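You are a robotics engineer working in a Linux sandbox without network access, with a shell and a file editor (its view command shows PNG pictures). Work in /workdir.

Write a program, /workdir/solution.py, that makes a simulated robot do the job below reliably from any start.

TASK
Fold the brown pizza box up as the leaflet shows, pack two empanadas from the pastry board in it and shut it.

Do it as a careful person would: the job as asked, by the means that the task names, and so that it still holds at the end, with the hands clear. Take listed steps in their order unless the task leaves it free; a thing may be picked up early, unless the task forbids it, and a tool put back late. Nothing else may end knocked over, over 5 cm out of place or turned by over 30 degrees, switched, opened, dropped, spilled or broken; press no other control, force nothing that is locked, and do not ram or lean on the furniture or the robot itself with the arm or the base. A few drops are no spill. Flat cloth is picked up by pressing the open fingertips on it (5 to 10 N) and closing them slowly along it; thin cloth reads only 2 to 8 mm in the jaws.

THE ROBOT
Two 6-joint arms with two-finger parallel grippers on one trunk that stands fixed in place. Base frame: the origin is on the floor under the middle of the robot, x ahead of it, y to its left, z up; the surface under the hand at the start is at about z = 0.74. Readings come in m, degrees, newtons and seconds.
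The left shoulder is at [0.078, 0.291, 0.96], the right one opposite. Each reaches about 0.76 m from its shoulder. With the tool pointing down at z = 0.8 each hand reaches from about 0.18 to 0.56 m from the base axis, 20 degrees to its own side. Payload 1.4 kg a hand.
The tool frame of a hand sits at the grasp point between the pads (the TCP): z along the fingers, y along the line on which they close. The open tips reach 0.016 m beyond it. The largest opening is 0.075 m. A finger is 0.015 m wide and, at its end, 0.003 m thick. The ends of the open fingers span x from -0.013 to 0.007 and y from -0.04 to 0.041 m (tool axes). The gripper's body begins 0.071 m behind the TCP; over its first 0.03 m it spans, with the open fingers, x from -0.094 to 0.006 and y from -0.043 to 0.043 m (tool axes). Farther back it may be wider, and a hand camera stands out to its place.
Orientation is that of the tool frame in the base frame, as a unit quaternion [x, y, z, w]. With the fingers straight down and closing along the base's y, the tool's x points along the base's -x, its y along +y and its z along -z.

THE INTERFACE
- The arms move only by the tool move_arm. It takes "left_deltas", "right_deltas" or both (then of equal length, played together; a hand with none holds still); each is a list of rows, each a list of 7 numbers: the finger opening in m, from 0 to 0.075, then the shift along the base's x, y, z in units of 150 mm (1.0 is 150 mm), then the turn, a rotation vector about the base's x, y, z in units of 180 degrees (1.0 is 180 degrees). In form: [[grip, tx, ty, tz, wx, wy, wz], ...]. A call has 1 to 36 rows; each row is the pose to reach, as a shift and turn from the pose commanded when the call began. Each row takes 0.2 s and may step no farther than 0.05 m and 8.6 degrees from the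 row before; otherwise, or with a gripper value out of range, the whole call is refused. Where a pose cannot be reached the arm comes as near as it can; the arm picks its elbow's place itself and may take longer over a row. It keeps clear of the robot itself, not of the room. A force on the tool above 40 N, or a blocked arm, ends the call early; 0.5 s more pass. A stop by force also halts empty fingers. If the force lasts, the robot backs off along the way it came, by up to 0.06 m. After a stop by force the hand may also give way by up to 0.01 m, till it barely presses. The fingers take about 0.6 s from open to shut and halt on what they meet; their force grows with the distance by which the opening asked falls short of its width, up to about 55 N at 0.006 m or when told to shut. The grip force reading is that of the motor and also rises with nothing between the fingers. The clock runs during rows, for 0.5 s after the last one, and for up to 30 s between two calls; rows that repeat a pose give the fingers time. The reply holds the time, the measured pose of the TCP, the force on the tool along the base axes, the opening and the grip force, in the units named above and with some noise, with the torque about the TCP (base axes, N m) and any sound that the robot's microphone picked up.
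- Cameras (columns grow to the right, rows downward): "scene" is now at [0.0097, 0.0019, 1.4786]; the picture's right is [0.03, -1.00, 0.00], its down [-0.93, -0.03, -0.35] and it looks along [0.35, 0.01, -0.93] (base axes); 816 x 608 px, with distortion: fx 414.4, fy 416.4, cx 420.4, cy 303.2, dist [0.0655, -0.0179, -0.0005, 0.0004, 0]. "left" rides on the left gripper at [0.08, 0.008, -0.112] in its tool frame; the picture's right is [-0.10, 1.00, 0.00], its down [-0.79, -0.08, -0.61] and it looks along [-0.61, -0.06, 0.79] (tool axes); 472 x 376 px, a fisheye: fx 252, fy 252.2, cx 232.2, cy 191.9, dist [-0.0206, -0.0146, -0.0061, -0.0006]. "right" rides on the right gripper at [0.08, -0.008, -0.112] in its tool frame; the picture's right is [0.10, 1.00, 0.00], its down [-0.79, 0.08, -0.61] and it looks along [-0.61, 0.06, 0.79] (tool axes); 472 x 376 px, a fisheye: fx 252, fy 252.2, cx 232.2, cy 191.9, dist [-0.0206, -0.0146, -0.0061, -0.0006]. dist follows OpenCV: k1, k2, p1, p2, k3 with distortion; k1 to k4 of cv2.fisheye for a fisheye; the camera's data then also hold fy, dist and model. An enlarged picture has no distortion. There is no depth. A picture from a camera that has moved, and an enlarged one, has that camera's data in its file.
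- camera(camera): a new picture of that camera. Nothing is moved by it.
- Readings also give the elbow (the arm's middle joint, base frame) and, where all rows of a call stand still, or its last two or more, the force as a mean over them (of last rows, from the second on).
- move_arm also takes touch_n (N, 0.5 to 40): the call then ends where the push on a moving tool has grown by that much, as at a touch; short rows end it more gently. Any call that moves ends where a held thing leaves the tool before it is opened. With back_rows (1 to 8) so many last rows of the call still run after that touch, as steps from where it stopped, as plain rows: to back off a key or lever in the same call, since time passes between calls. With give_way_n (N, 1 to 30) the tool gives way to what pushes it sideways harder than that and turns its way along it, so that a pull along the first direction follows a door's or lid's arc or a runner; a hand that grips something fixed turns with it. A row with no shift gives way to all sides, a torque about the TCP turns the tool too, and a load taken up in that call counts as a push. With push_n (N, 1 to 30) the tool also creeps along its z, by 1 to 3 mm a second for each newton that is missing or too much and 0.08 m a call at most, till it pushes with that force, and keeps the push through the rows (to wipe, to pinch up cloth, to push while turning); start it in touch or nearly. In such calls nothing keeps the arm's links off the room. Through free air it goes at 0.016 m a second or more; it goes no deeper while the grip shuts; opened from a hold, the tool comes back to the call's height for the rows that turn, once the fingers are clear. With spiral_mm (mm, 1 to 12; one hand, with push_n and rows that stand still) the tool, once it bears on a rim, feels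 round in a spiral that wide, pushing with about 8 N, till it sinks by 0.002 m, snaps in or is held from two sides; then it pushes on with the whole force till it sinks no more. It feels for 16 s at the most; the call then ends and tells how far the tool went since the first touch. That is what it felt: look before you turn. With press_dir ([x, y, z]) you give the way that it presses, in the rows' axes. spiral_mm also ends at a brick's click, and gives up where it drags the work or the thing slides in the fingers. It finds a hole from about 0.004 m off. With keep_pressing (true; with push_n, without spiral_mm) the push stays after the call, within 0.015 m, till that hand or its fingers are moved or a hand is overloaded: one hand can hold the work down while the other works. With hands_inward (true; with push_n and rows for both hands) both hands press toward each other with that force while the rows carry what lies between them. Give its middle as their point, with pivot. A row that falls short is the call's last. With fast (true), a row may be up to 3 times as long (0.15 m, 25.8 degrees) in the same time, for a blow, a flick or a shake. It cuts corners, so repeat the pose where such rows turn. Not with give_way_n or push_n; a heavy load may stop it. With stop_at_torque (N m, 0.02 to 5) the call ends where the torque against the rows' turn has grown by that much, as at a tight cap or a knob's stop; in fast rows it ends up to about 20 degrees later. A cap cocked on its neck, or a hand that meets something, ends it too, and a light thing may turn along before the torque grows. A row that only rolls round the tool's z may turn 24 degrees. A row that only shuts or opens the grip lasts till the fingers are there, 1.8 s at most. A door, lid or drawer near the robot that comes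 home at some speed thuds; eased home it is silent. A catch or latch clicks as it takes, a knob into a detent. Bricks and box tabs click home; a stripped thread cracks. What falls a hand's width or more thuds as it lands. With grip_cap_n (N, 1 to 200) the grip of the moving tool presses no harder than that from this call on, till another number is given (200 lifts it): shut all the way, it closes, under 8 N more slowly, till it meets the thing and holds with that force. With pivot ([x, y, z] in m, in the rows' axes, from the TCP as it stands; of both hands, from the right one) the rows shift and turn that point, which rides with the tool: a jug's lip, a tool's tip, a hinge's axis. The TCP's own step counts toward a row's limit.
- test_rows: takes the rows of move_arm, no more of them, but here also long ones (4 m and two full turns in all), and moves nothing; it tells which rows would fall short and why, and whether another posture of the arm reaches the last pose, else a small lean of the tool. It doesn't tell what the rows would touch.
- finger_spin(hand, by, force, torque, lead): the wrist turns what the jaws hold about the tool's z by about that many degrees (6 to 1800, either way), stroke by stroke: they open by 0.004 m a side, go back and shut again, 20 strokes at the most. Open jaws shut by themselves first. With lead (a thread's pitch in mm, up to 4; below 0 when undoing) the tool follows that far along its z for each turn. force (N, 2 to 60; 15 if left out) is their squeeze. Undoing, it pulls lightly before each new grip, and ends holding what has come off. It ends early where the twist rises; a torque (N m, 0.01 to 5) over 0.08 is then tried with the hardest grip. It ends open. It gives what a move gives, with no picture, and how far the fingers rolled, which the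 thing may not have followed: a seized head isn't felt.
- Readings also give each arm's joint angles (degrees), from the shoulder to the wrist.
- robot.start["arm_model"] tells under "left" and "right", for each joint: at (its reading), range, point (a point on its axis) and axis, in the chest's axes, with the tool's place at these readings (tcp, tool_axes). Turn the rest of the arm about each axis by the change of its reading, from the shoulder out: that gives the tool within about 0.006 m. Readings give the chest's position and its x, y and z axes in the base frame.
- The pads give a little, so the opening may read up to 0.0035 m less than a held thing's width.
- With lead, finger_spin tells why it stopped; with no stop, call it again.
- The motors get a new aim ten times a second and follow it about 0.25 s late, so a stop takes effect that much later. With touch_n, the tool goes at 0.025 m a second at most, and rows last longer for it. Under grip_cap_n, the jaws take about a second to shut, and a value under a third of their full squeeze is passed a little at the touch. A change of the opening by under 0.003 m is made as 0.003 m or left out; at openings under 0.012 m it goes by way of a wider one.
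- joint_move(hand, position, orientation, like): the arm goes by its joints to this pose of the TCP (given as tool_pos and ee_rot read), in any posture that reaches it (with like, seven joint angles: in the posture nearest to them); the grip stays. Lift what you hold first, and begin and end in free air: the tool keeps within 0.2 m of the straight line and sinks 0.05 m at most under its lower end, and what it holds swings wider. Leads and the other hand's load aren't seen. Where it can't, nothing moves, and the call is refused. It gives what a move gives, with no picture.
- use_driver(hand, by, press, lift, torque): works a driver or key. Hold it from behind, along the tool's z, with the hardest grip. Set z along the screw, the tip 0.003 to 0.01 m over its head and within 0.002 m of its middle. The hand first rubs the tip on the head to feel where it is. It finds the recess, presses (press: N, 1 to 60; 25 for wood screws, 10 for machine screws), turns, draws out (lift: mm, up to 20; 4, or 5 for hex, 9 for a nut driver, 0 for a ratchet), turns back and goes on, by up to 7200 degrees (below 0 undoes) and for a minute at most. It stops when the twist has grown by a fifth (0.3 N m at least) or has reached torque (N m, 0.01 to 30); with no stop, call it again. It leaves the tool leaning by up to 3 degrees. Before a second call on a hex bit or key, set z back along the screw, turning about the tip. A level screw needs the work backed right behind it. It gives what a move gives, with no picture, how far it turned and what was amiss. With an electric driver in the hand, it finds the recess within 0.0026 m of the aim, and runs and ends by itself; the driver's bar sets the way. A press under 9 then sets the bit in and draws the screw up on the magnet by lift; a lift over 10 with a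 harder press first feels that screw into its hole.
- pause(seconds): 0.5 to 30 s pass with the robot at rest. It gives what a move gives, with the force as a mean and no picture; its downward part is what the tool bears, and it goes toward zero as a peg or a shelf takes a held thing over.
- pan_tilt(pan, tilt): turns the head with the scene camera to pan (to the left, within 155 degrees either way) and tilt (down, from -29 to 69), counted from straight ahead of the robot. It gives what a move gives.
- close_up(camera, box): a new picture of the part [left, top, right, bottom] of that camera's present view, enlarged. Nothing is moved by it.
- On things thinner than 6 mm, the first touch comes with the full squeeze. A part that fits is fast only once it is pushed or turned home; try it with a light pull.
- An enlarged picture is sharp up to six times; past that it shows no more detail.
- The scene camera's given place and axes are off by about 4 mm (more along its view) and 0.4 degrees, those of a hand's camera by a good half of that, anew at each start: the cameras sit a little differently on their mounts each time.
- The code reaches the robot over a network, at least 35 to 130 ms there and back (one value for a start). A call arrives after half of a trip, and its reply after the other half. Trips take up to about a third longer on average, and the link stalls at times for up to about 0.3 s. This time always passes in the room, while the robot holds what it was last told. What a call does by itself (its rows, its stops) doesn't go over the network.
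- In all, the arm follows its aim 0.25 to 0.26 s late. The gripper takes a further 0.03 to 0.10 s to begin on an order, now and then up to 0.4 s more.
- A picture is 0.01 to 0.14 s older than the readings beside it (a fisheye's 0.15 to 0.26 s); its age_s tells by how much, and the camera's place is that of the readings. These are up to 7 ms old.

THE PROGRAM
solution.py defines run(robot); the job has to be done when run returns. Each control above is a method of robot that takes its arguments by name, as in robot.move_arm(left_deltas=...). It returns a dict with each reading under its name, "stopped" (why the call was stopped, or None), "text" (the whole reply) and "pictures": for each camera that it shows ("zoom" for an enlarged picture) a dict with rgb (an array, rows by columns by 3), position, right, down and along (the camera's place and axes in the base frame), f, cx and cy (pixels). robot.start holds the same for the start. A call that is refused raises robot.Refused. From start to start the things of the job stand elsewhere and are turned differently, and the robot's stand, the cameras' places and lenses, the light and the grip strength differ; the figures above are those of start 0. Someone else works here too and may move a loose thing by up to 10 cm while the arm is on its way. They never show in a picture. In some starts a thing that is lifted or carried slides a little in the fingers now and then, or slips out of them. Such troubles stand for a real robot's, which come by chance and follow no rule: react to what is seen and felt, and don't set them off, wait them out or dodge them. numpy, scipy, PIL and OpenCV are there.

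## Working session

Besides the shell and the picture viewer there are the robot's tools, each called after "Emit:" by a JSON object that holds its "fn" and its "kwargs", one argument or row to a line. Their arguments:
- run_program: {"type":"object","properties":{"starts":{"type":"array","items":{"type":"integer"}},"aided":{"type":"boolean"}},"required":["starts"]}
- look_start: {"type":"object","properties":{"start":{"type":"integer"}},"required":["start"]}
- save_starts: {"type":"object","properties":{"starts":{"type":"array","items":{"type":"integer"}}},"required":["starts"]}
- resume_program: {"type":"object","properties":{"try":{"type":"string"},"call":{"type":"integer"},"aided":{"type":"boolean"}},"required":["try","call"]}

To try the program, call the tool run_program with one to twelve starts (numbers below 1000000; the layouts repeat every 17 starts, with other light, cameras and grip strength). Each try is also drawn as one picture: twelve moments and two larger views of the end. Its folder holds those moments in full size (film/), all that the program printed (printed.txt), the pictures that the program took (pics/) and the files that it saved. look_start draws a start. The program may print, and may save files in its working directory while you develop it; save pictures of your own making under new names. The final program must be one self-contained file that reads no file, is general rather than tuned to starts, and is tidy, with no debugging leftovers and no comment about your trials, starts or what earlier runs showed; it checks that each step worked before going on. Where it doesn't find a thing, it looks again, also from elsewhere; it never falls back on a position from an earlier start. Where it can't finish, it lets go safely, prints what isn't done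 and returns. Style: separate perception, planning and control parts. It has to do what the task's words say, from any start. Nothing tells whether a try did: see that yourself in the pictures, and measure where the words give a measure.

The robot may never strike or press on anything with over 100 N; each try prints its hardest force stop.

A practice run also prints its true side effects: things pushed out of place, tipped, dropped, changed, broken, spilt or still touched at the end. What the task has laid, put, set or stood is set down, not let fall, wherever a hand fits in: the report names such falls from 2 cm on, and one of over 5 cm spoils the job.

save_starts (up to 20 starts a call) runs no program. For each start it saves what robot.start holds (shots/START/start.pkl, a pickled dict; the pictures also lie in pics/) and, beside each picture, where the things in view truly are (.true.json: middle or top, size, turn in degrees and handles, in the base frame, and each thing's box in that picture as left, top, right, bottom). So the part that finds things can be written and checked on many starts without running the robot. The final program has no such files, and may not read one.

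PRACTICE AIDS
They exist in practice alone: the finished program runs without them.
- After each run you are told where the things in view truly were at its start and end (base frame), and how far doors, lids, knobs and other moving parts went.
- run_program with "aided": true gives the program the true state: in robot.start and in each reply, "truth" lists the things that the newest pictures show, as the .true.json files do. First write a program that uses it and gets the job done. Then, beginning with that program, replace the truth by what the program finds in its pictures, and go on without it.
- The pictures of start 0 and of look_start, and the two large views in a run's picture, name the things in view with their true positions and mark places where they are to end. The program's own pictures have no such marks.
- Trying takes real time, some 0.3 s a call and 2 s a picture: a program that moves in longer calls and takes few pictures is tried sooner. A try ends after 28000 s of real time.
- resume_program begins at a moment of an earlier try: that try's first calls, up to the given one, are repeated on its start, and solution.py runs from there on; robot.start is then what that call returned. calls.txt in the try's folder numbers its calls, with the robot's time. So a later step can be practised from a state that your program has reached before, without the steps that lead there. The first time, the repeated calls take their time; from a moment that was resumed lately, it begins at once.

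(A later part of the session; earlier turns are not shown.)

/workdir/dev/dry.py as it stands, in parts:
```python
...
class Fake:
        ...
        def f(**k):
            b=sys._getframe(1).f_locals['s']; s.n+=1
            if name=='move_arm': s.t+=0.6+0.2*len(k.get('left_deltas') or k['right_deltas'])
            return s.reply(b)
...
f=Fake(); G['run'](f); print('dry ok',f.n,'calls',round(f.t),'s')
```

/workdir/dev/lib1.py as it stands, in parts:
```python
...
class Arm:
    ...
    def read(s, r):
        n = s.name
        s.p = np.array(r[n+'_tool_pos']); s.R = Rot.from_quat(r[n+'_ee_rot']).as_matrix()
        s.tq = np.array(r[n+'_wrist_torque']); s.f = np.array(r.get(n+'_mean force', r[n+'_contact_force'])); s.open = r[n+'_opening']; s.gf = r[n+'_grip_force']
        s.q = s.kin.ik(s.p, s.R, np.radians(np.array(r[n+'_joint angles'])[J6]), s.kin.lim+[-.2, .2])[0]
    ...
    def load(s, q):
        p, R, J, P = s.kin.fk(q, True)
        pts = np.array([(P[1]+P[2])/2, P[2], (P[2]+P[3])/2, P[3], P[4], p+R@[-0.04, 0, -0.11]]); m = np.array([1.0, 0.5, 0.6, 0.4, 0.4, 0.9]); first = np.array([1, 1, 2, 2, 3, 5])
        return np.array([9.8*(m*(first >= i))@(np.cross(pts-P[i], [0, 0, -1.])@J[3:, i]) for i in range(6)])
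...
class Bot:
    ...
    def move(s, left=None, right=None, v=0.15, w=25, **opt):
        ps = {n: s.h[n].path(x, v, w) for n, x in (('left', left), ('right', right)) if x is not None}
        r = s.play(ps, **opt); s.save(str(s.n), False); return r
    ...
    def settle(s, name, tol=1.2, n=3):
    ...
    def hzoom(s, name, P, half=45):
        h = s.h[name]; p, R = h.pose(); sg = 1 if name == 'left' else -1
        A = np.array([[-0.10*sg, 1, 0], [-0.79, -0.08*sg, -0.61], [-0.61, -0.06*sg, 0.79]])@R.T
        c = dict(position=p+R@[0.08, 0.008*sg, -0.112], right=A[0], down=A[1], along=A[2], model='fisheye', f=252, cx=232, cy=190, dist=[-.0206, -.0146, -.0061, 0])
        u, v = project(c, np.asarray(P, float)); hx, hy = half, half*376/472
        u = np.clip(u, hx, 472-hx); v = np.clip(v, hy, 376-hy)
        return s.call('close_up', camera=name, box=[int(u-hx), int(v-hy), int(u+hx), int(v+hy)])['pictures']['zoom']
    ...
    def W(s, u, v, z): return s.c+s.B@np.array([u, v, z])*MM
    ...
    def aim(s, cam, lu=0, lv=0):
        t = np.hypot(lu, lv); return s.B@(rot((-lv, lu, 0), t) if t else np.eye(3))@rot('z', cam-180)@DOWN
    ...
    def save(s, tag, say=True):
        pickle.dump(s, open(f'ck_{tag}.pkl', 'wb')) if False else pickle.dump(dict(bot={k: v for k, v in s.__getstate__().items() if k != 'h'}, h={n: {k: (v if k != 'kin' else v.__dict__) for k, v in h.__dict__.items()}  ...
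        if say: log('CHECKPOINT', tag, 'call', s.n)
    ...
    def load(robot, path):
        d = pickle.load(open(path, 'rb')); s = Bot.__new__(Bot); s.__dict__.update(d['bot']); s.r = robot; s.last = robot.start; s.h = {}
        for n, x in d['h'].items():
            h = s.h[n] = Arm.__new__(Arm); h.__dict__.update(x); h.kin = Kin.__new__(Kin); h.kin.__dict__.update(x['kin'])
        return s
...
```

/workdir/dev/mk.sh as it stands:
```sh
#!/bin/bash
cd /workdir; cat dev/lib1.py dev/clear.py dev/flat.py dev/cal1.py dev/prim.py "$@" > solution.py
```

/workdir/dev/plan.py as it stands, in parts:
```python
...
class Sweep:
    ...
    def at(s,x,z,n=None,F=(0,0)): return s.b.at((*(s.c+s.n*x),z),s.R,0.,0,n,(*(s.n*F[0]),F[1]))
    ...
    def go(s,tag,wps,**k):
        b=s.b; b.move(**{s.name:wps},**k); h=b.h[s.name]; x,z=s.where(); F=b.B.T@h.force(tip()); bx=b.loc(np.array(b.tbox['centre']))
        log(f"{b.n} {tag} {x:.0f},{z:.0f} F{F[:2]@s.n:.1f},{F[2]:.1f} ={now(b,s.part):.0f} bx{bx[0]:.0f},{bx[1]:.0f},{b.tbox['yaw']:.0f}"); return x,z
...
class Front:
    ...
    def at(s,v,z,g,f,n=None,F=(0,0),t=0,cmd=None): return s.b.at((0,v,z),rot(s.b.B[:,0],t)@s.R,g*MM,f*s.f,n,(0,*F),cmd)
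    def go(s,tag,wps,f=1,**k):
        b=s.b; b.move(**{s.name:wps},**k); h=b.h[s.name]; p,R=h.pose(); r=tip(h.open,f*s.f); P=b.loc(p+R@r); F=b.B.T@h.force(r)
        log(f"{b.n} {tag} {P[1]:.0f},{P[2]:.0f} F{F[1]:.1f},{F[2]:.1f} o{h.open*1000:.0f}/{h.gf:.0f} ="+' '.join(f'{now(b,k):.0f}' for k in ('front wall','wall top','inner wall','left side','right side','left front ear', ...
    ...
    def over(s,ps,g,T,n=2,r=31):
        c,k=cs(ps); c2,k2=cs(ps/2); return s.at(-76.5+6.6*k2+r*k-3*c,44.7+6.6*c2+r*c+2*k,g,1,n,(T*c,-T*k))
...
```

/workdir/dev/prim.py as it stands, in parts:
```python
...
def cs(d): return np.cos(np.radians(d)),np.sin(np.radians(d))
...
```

View /workdir/pics/s.png

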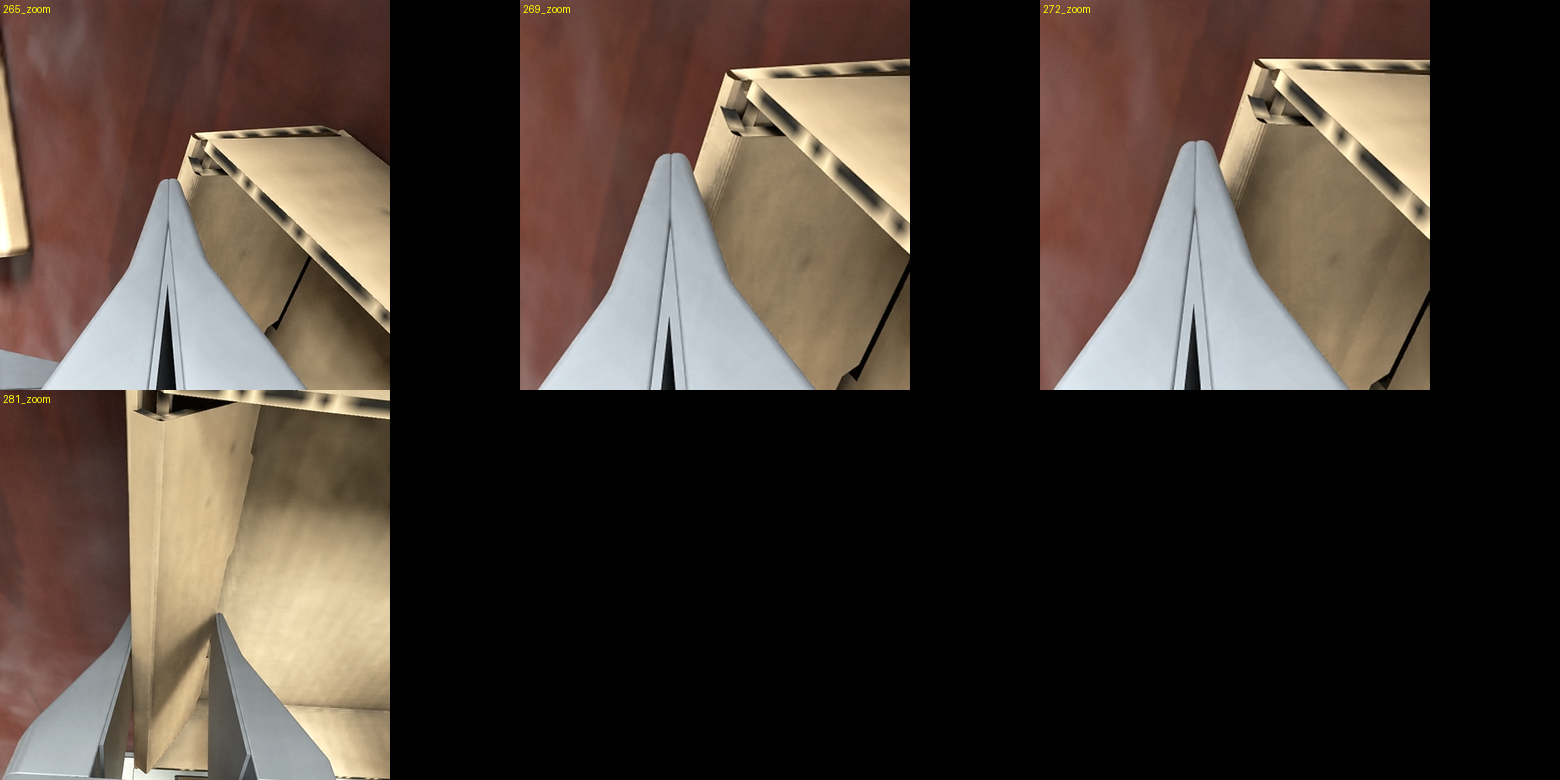

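```bash
cd /workdir
cat > dev/e43.py <<'EOF'
def tipat(f,H,ph,r,N,T,n=2,t=0,d=0):
    c,k=cs(ph); return f.at(H[0]-r*c-2*k,H[1]+r*k-1.5*c-d,0,0,n,(N*c+T*k,-N*k+T*c),t)
def run(robot):
    b=Bot.load(robot,'/workdir/runs/040_start16/ck_prefront.pkl'); f=Front(b,b.aim(180,-12,0)); H=(-121,3); G=(-76.5,1.5)
    b.move(right=[f.at(-182,9,0,0)]); b.settle('right',n=1)
    f.go('down',[f.at(-182,0,0,0,3,(0,-1)),f.at(-171,0,0,0,3,(2,-1)),f.at(-171,0,0,0,3,(6,0))],0)
    f.go('in',[tipat(f,H,p,48,6,2.4,d=5) for p in (17,27,37)],0)
    f.go('in',[f.at(-150,24,0,0,2,(5,-1)),f.at(-138,22,0,0,2,(4,-1)),f.at(-124,20,0,0,2,(3.5,-1))],0)
    for p,T in ((110,5),(130,6),(150,7),(165,8),(175,10)): f.go(f'a{p}',[tipat(f,H,p,18,0,T,3)],0)
    b.hzoom('right',b.W(0,-110,10),70)
    f.go('off',[tipat(f,H,p,19,0,T,2) for p,T in ((150,3),(120,1),(90,0))]+[f.at(-145,18,0,0,3)],0); b.hzoom('right',b.W(0,-110,10),70); b.save('creased')
    f.go('down',[f.at(-140,8,0,0,4,t=16),f.at(-134,0,0,0,3,(0,-1),16),f.at(-123,0,0,0,3,(2,-1),16),f.at(-123,0,0,0,3,(6,0),16)],0)
    for ps in ((8,16),(26,38),(52,68),(84,)): f.go(f'b{ps[-1]}',[tipat(f,G,p,45,6*max(0,1-p/60),3.2,2,16,2) for p in ps],0)
    f.go('off',[tipat(f,G,60,43,0,0,3,12),f.at(-118,34,0,0,2,t=8),f.at(-112,62,0,0,3)],0); b.save('raised')
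    f.go('over',[f.at(-80,62,0,0,3)]+[tipat(f,G,p,60,0,2.5) for p in (100,114,126)],0)
    for ps,g,T in ((100,50,4),(120,46,5),(140,36,4),(160,26,3)): f.go(f'ps{ps}',[f.over(ps,g,T,3)])
    b.save('rolled'); f.go('shut',[f.at(-73,14,10,0,8,(0,-4),cmd=-1)],grip_cap_n=35); b.hzoom('right',b.W(0,-70,10),110)
    f.go('open',[f.at(-73,14,20,0,4)]); f.go('open',[f.at(-73,14,34,0,4)]);  b.hzoom('right',b.W(0,-70,10),110); b.save('open')
EOF
bash dev/mk.sh dev/plan.py dev/p2.py dev/e43.py; timeout 500 python3 dev/dry.py 16 2>&1 | tail -8
```

```text
call 208 clear 5 row 8/9
call 209 clear 9 row 0/3
dry ok 28 calls 39 s
```

```bash
cd /workdir; python3 - <<'EOF'
s=open('dev/e43.py').read()
s=s.replace("def tipat(f,H,ph,r,N,T,n=2,t=0,d=0):","def tipat(f,H,ph,r,N,T,n=2,t=0,d=0,g=0):").replace("-1.5*c-d,0,0,n","-1.5*c-d,g,1,n")
s=s.replace("f.go('over',[f.at(-80,62,0,0,3)]+[tipat(f,G,p,60,0,2.5) for p in (100,114,126)],0)","f.go('over',[f.at(-80,62,50,1,4)]+[tipat(f,G,p,60,0,2.5,g=50) for p in (100,114,126)])")
open('dev/e43.py','w').write(s)
EOF
bash dev/mk.sh dev/plan.py dev/p2.py dev/e43.py; timeout 500 python3 dev/dry.py 16 2>&1 | tail -8
```

```text
dry ok 28 calls 39 s
```

Emit:
{"fn": "resume_program", "kwargs": {
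  "try": "runs/040_start16",
  "call": 189,
  "aided": true
}}

```text
start 16: the program ran to its end; ended at 472 s after 29 calls; force stops 0; side effects: empanada box is still touched; picture: runs/050_start16/film.png
truly, at the start (base frame, m): brown pizza box middle [0.387, 0.152, 0.741], turned -6.0 degrees; empanada middle [0.333, -0.188, 0.769], turned 117.0 degrees; brown pizza box inside top [0.387, 0.153, 0.743], turned -6.0 degrees; empanada middle [0.41, -0.136, 0.769], turned 129.0 degrees; pastry board middle [0.372, -0.162, 0.747], turned 124.0 degrees; brown pizza box left side middle [0.285, 0.163, 0.741], turned to 0.0 degrees (shut 90.0, open 0.0); brown pizza box left front ear middle [0.274, 0.063, 0.741], turned to -0.0 degrees (shut 90.0, open 0.0); brown pizza box front wall middle [0.377, 0.054, 0.741], turned to -0.0 degrees (shut 90.0, open 0.0); brown pizza box wall top middle [0.374, 0.029, 0.741], turned to -0.0 degrees (shut 90.0, open 0.0); brown pizza box inner wall middle [0.372, 0.005, 0.741], turned to 0.0 degrees (shut 90.0, open 0.0); brown pizza box left back ear middle [0.295, 0.26, 0.741], turned to 0.0 degrees (shut 90.0, open 0.0); brown pizza box back wall middle [0.398, 0.249, 0.741], turned to -0.0 degrees (shut 90.0, open 0.0); brown pizza box right side middle [0.49, 0.141, 0.741], turned to 0.0 degrees (shut 90.0, open 0.0); brown pizza box right front ear middle [0.479, 0.041, 0.741], turned to -0.0 degrees (shut 90.0, open 0.0); brown pizza box right back ear middle [0.5, 0.238, 0.741], turned to 0.0 degrees (shut 90.0, open 0.0); brown pizza box left lid wing middle [0.315, 0.354, 0.741], turned to 0.0 degrees (shut 90.0, open 0.0)
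truly, at the end (base frame, m): brown pizza box middle [0.39, 0.153, 0.741], turned -7.0 degrees; empanada middle [0.333, -0.188, 0.769], turned 117.0 degrees; brown pizza box inside top [0.391, 0.155, 0.743], turned -7.0 degrees; empanada middle [0.41, -0.136, 0.769], turned 129.0 degrees; brown pizza box front wall middle [0.379, 0.055, 0.741], turned to -0.0 degrees (shut 90.0, open 0.0); brown pizza box back wall middle [0.402, 0.251, 0.741], turned to 0.0 degrees (shut 90.0, open 0.0); brown pizza box right front ear middle [0.438, 0.073, 0.765], turned to 87.9 degrees (shut 90.0, open 0.0); brown pizza box wall top middle [0.376, 0.031, 0.742], turned to 4.0 degrees (shut 90.0, open 0.0); brown pizza box left back ear middle [0.341, 0.234, 0.764], turned to 87.5 degrees (shut 90.0, open 0.0); brown pizza box inner wall middle [0.374, 0.017, 0.76], turned to 55.5 degrees (shut 90.0, open 0.0); brown pizza box left front ear middle [0.326, 0.082, 0.764], turned to 78.7 degrees (shut 90.0, open 0.0); brown pizza box right back ear middle [0.458, 0.22, 0.765], turned to 87.3 degrees (shut 90.0, open 0.0); brown pizza box left side middle [0.309, 0.163, 0.763], turned to 87.7 degrees (shut 90.0, open 0.0); brown pizza box right side middle [0.473, 0.143, 0.763], turned to 84.8 degrees (shut 90.0, open 0.0); brown pizza box lid middle [0.413, 0.343, 0.741], turned to -0.0 degrees (shut 90.0, open 0.0); brown pizza box left lid wing middle [0.321, 0.357, 0.747], turned to 18.0 degrees (shut 90.0, open 0.0)
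truly, parts that move: brown pizza box left side turns from 90 (shut) to 0 (open) degrees: 0 at the start, 0 to 92.2 on the way, 87.7 at the end; brown pizza box left front ear turns from 90 (shut) to 0 (open) degrees: -0 at the start, -30.9 to 149.4 on the way, 78.7 at the end; brown pizza box front wall turns from 90 (shut) to 0 (open) degrees: -0 at the start, -0 to 3.4 on the way, -0 at the end; brown pizza box wall top turns from 90 (shut) to 0 (open) degrees: -0 at the start, -0 to 18.1 on the way, 4 at the end; brown pizza box inner wall turns from 90 (shut) to 0 (open) degrees: 0 at the start, 0 to 86.5 on the way, 55.5 at the end; brown pizza box left back ear turns from 90 (shut) to 0 (open) degrees: 0 at the start, 0 to 87.6 on the way, 87.5 at the end; brown pizza box back wall turns from 90 (shut) to 0 (open) degrees: -0 at the start, -0 to 2.3 on the way, 0 at the end; brown pizza box right side turns from 90 (shut) to 0 (open) degrees: 0 at the start, 0 to 85.5 on the way, 84.8 at the end
```

```bash
cd /workdir; cat runs/050_start16/log.txt | tail -60; wc -l dev/*.py | tail -70
```

```text
192 down -168,-0 F5.5,0.4 o0/43 =-0 2 7 88 85 79 88
193 in -162,23 F5.7,-0.2 o0/42 =3 12 19 88 85 79 88
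194 in -166,9 F7.9,1.0 o0/42 =-0 7 14 88 85 79 88
195 a110 -166,10 F10.3,-0.2 o0/42 =-0 7 14 88 85 79 88
196 a130 -168,1 F10.6,-0.2 o0/42 =-0 1 7 88 85 79 88
197 a150 -169,0 F9.8,-4.1 o0/42 =-0 1 7 88 85 79 88
198 a165 -170,-1 F8.6,-7.1 o0/42 =-0 1 7 88 85 79 88
199 a175 -171,-2 F7.2,-10.4 o0/42 =-0 1 7 88 85 79 88
201 off -165,15 F2.5,-0.5 o0/42 =2 9 15 88 85 79 88
CHECKPOINT creased call 202
203 down -163,-0 F13.3,-7.8 o0/42 =-0 2 7 88 85 79 88
204 b16 -163,2 F11.2,-1.5 o0/42 =-0 2 7 88 85 79 88
205 b38 -161,13 F10.2,-0.6 o0/42 =-0 8 16 88 85 79 88
206 b68 -125,39 F8.8,-3.0 o0/42 =1 18 72 88 85 79 88
207 b84 -86,41 F2.8,1.5 o0/43 =0 4 86 88 85 79 88
208 off -112,56 F-1.1,2.4 o0/42 =0 4 56 88 85 79 88
CHECKPOINT raised call 208
209 over -39,40 F0.2,2.3 o50/0 =0 4 56 88 85 79 88
210 ps100 -49,22 F-1.6,2.6 o50/0 =0 4 56 88 85 79 88
211 ps120 -65,6 F-1.2,2.3 o48/0 =0 4 56 88 85 79 88
212 ps140 -72,4 F-0.7,1.8 o36/0 =0 4 56 88 85 79 88
213 ps160 -81,10 F0.2,-0.8 o26/0 =0 4 56 88 85 79 88
CHECKPOINT rolled call 213
214 shut -83,5 F0.6,-1.7 o1/0 =0 4 56 88 86 79 91
216 open -69,10 F0.3,0.8 o20/0 =-0 4 56 88 85 79 88
217 open -59,13 F0.1,0.2 o34/0 =-0 4 56 88 85 79 88
CHECKPOINT open call 218
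    37 dev/an1.py
    26 dev/an2.py
    13 dev/an3.py
    29 dev/an4.py
    30 dev/an5.py
    10 dev/an6.py
    13 dev/an7.py
    38 dev/cal1.py
    15 dev/clear.py
     8 dev/crop.py
    20 dev/dry.py
    13 dev/e1.py
    17 dev/e10.py
    32 dev/e11.py
    31 dev/e12.py
     8 dev/e13.py
     9 dev/e14.py
    14 dev/e15.py
    26 dev/e16.py
    17 dev/e17.py
    31 dev/e18.py
    11 dev/e19.py
    19 dev/e2.py
    19 dev/e20.py
     9 dev/e21.py
    12 dev/e22.py
    10 dev/e23.py
    16 dev/e24.py
    11 dev/e25.py
    11 dev/e26.py
     7 dev/e27.py
    20 dev/e28.py
    12 dev/e29.py
    15 dev/e3.py
    11 dev/e30.py
     5 dev/e31.py
     6 dev/e32.py
    14 dev/e33.py
    11 dev/e34.py
    12 dev/e35.py
     9 dev/e36.py
    20 dev/e37.py
    13 dev/e38.py
    19 dev/e39.py
    20 dev/e4.py
    10 dev/e40.py
    11 dev/e41.py
    11 dev/e42.py
    18 dev/e43.py
    15 dev/e5.py
    16 dev/e6.py
    12 dev/e7.py
    11 dev/e8.py
    25 dev/e9.py
    45 dev/flat.py
    20 dev/geom.py
    28 dev/kin.py
    88 dev/lib0.py
   204 dev/lib1.py
    37 dev/p2.py
   121 dev/plan.py
    47 dev/prim.py
    60 dev/prim_pinch.py
    47 dev/prim_two.py
    31 dev/reach1.py
    23 dev/rect.py
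    20 dev/sheet.py
    23 dev/top.py
  1672 total
```

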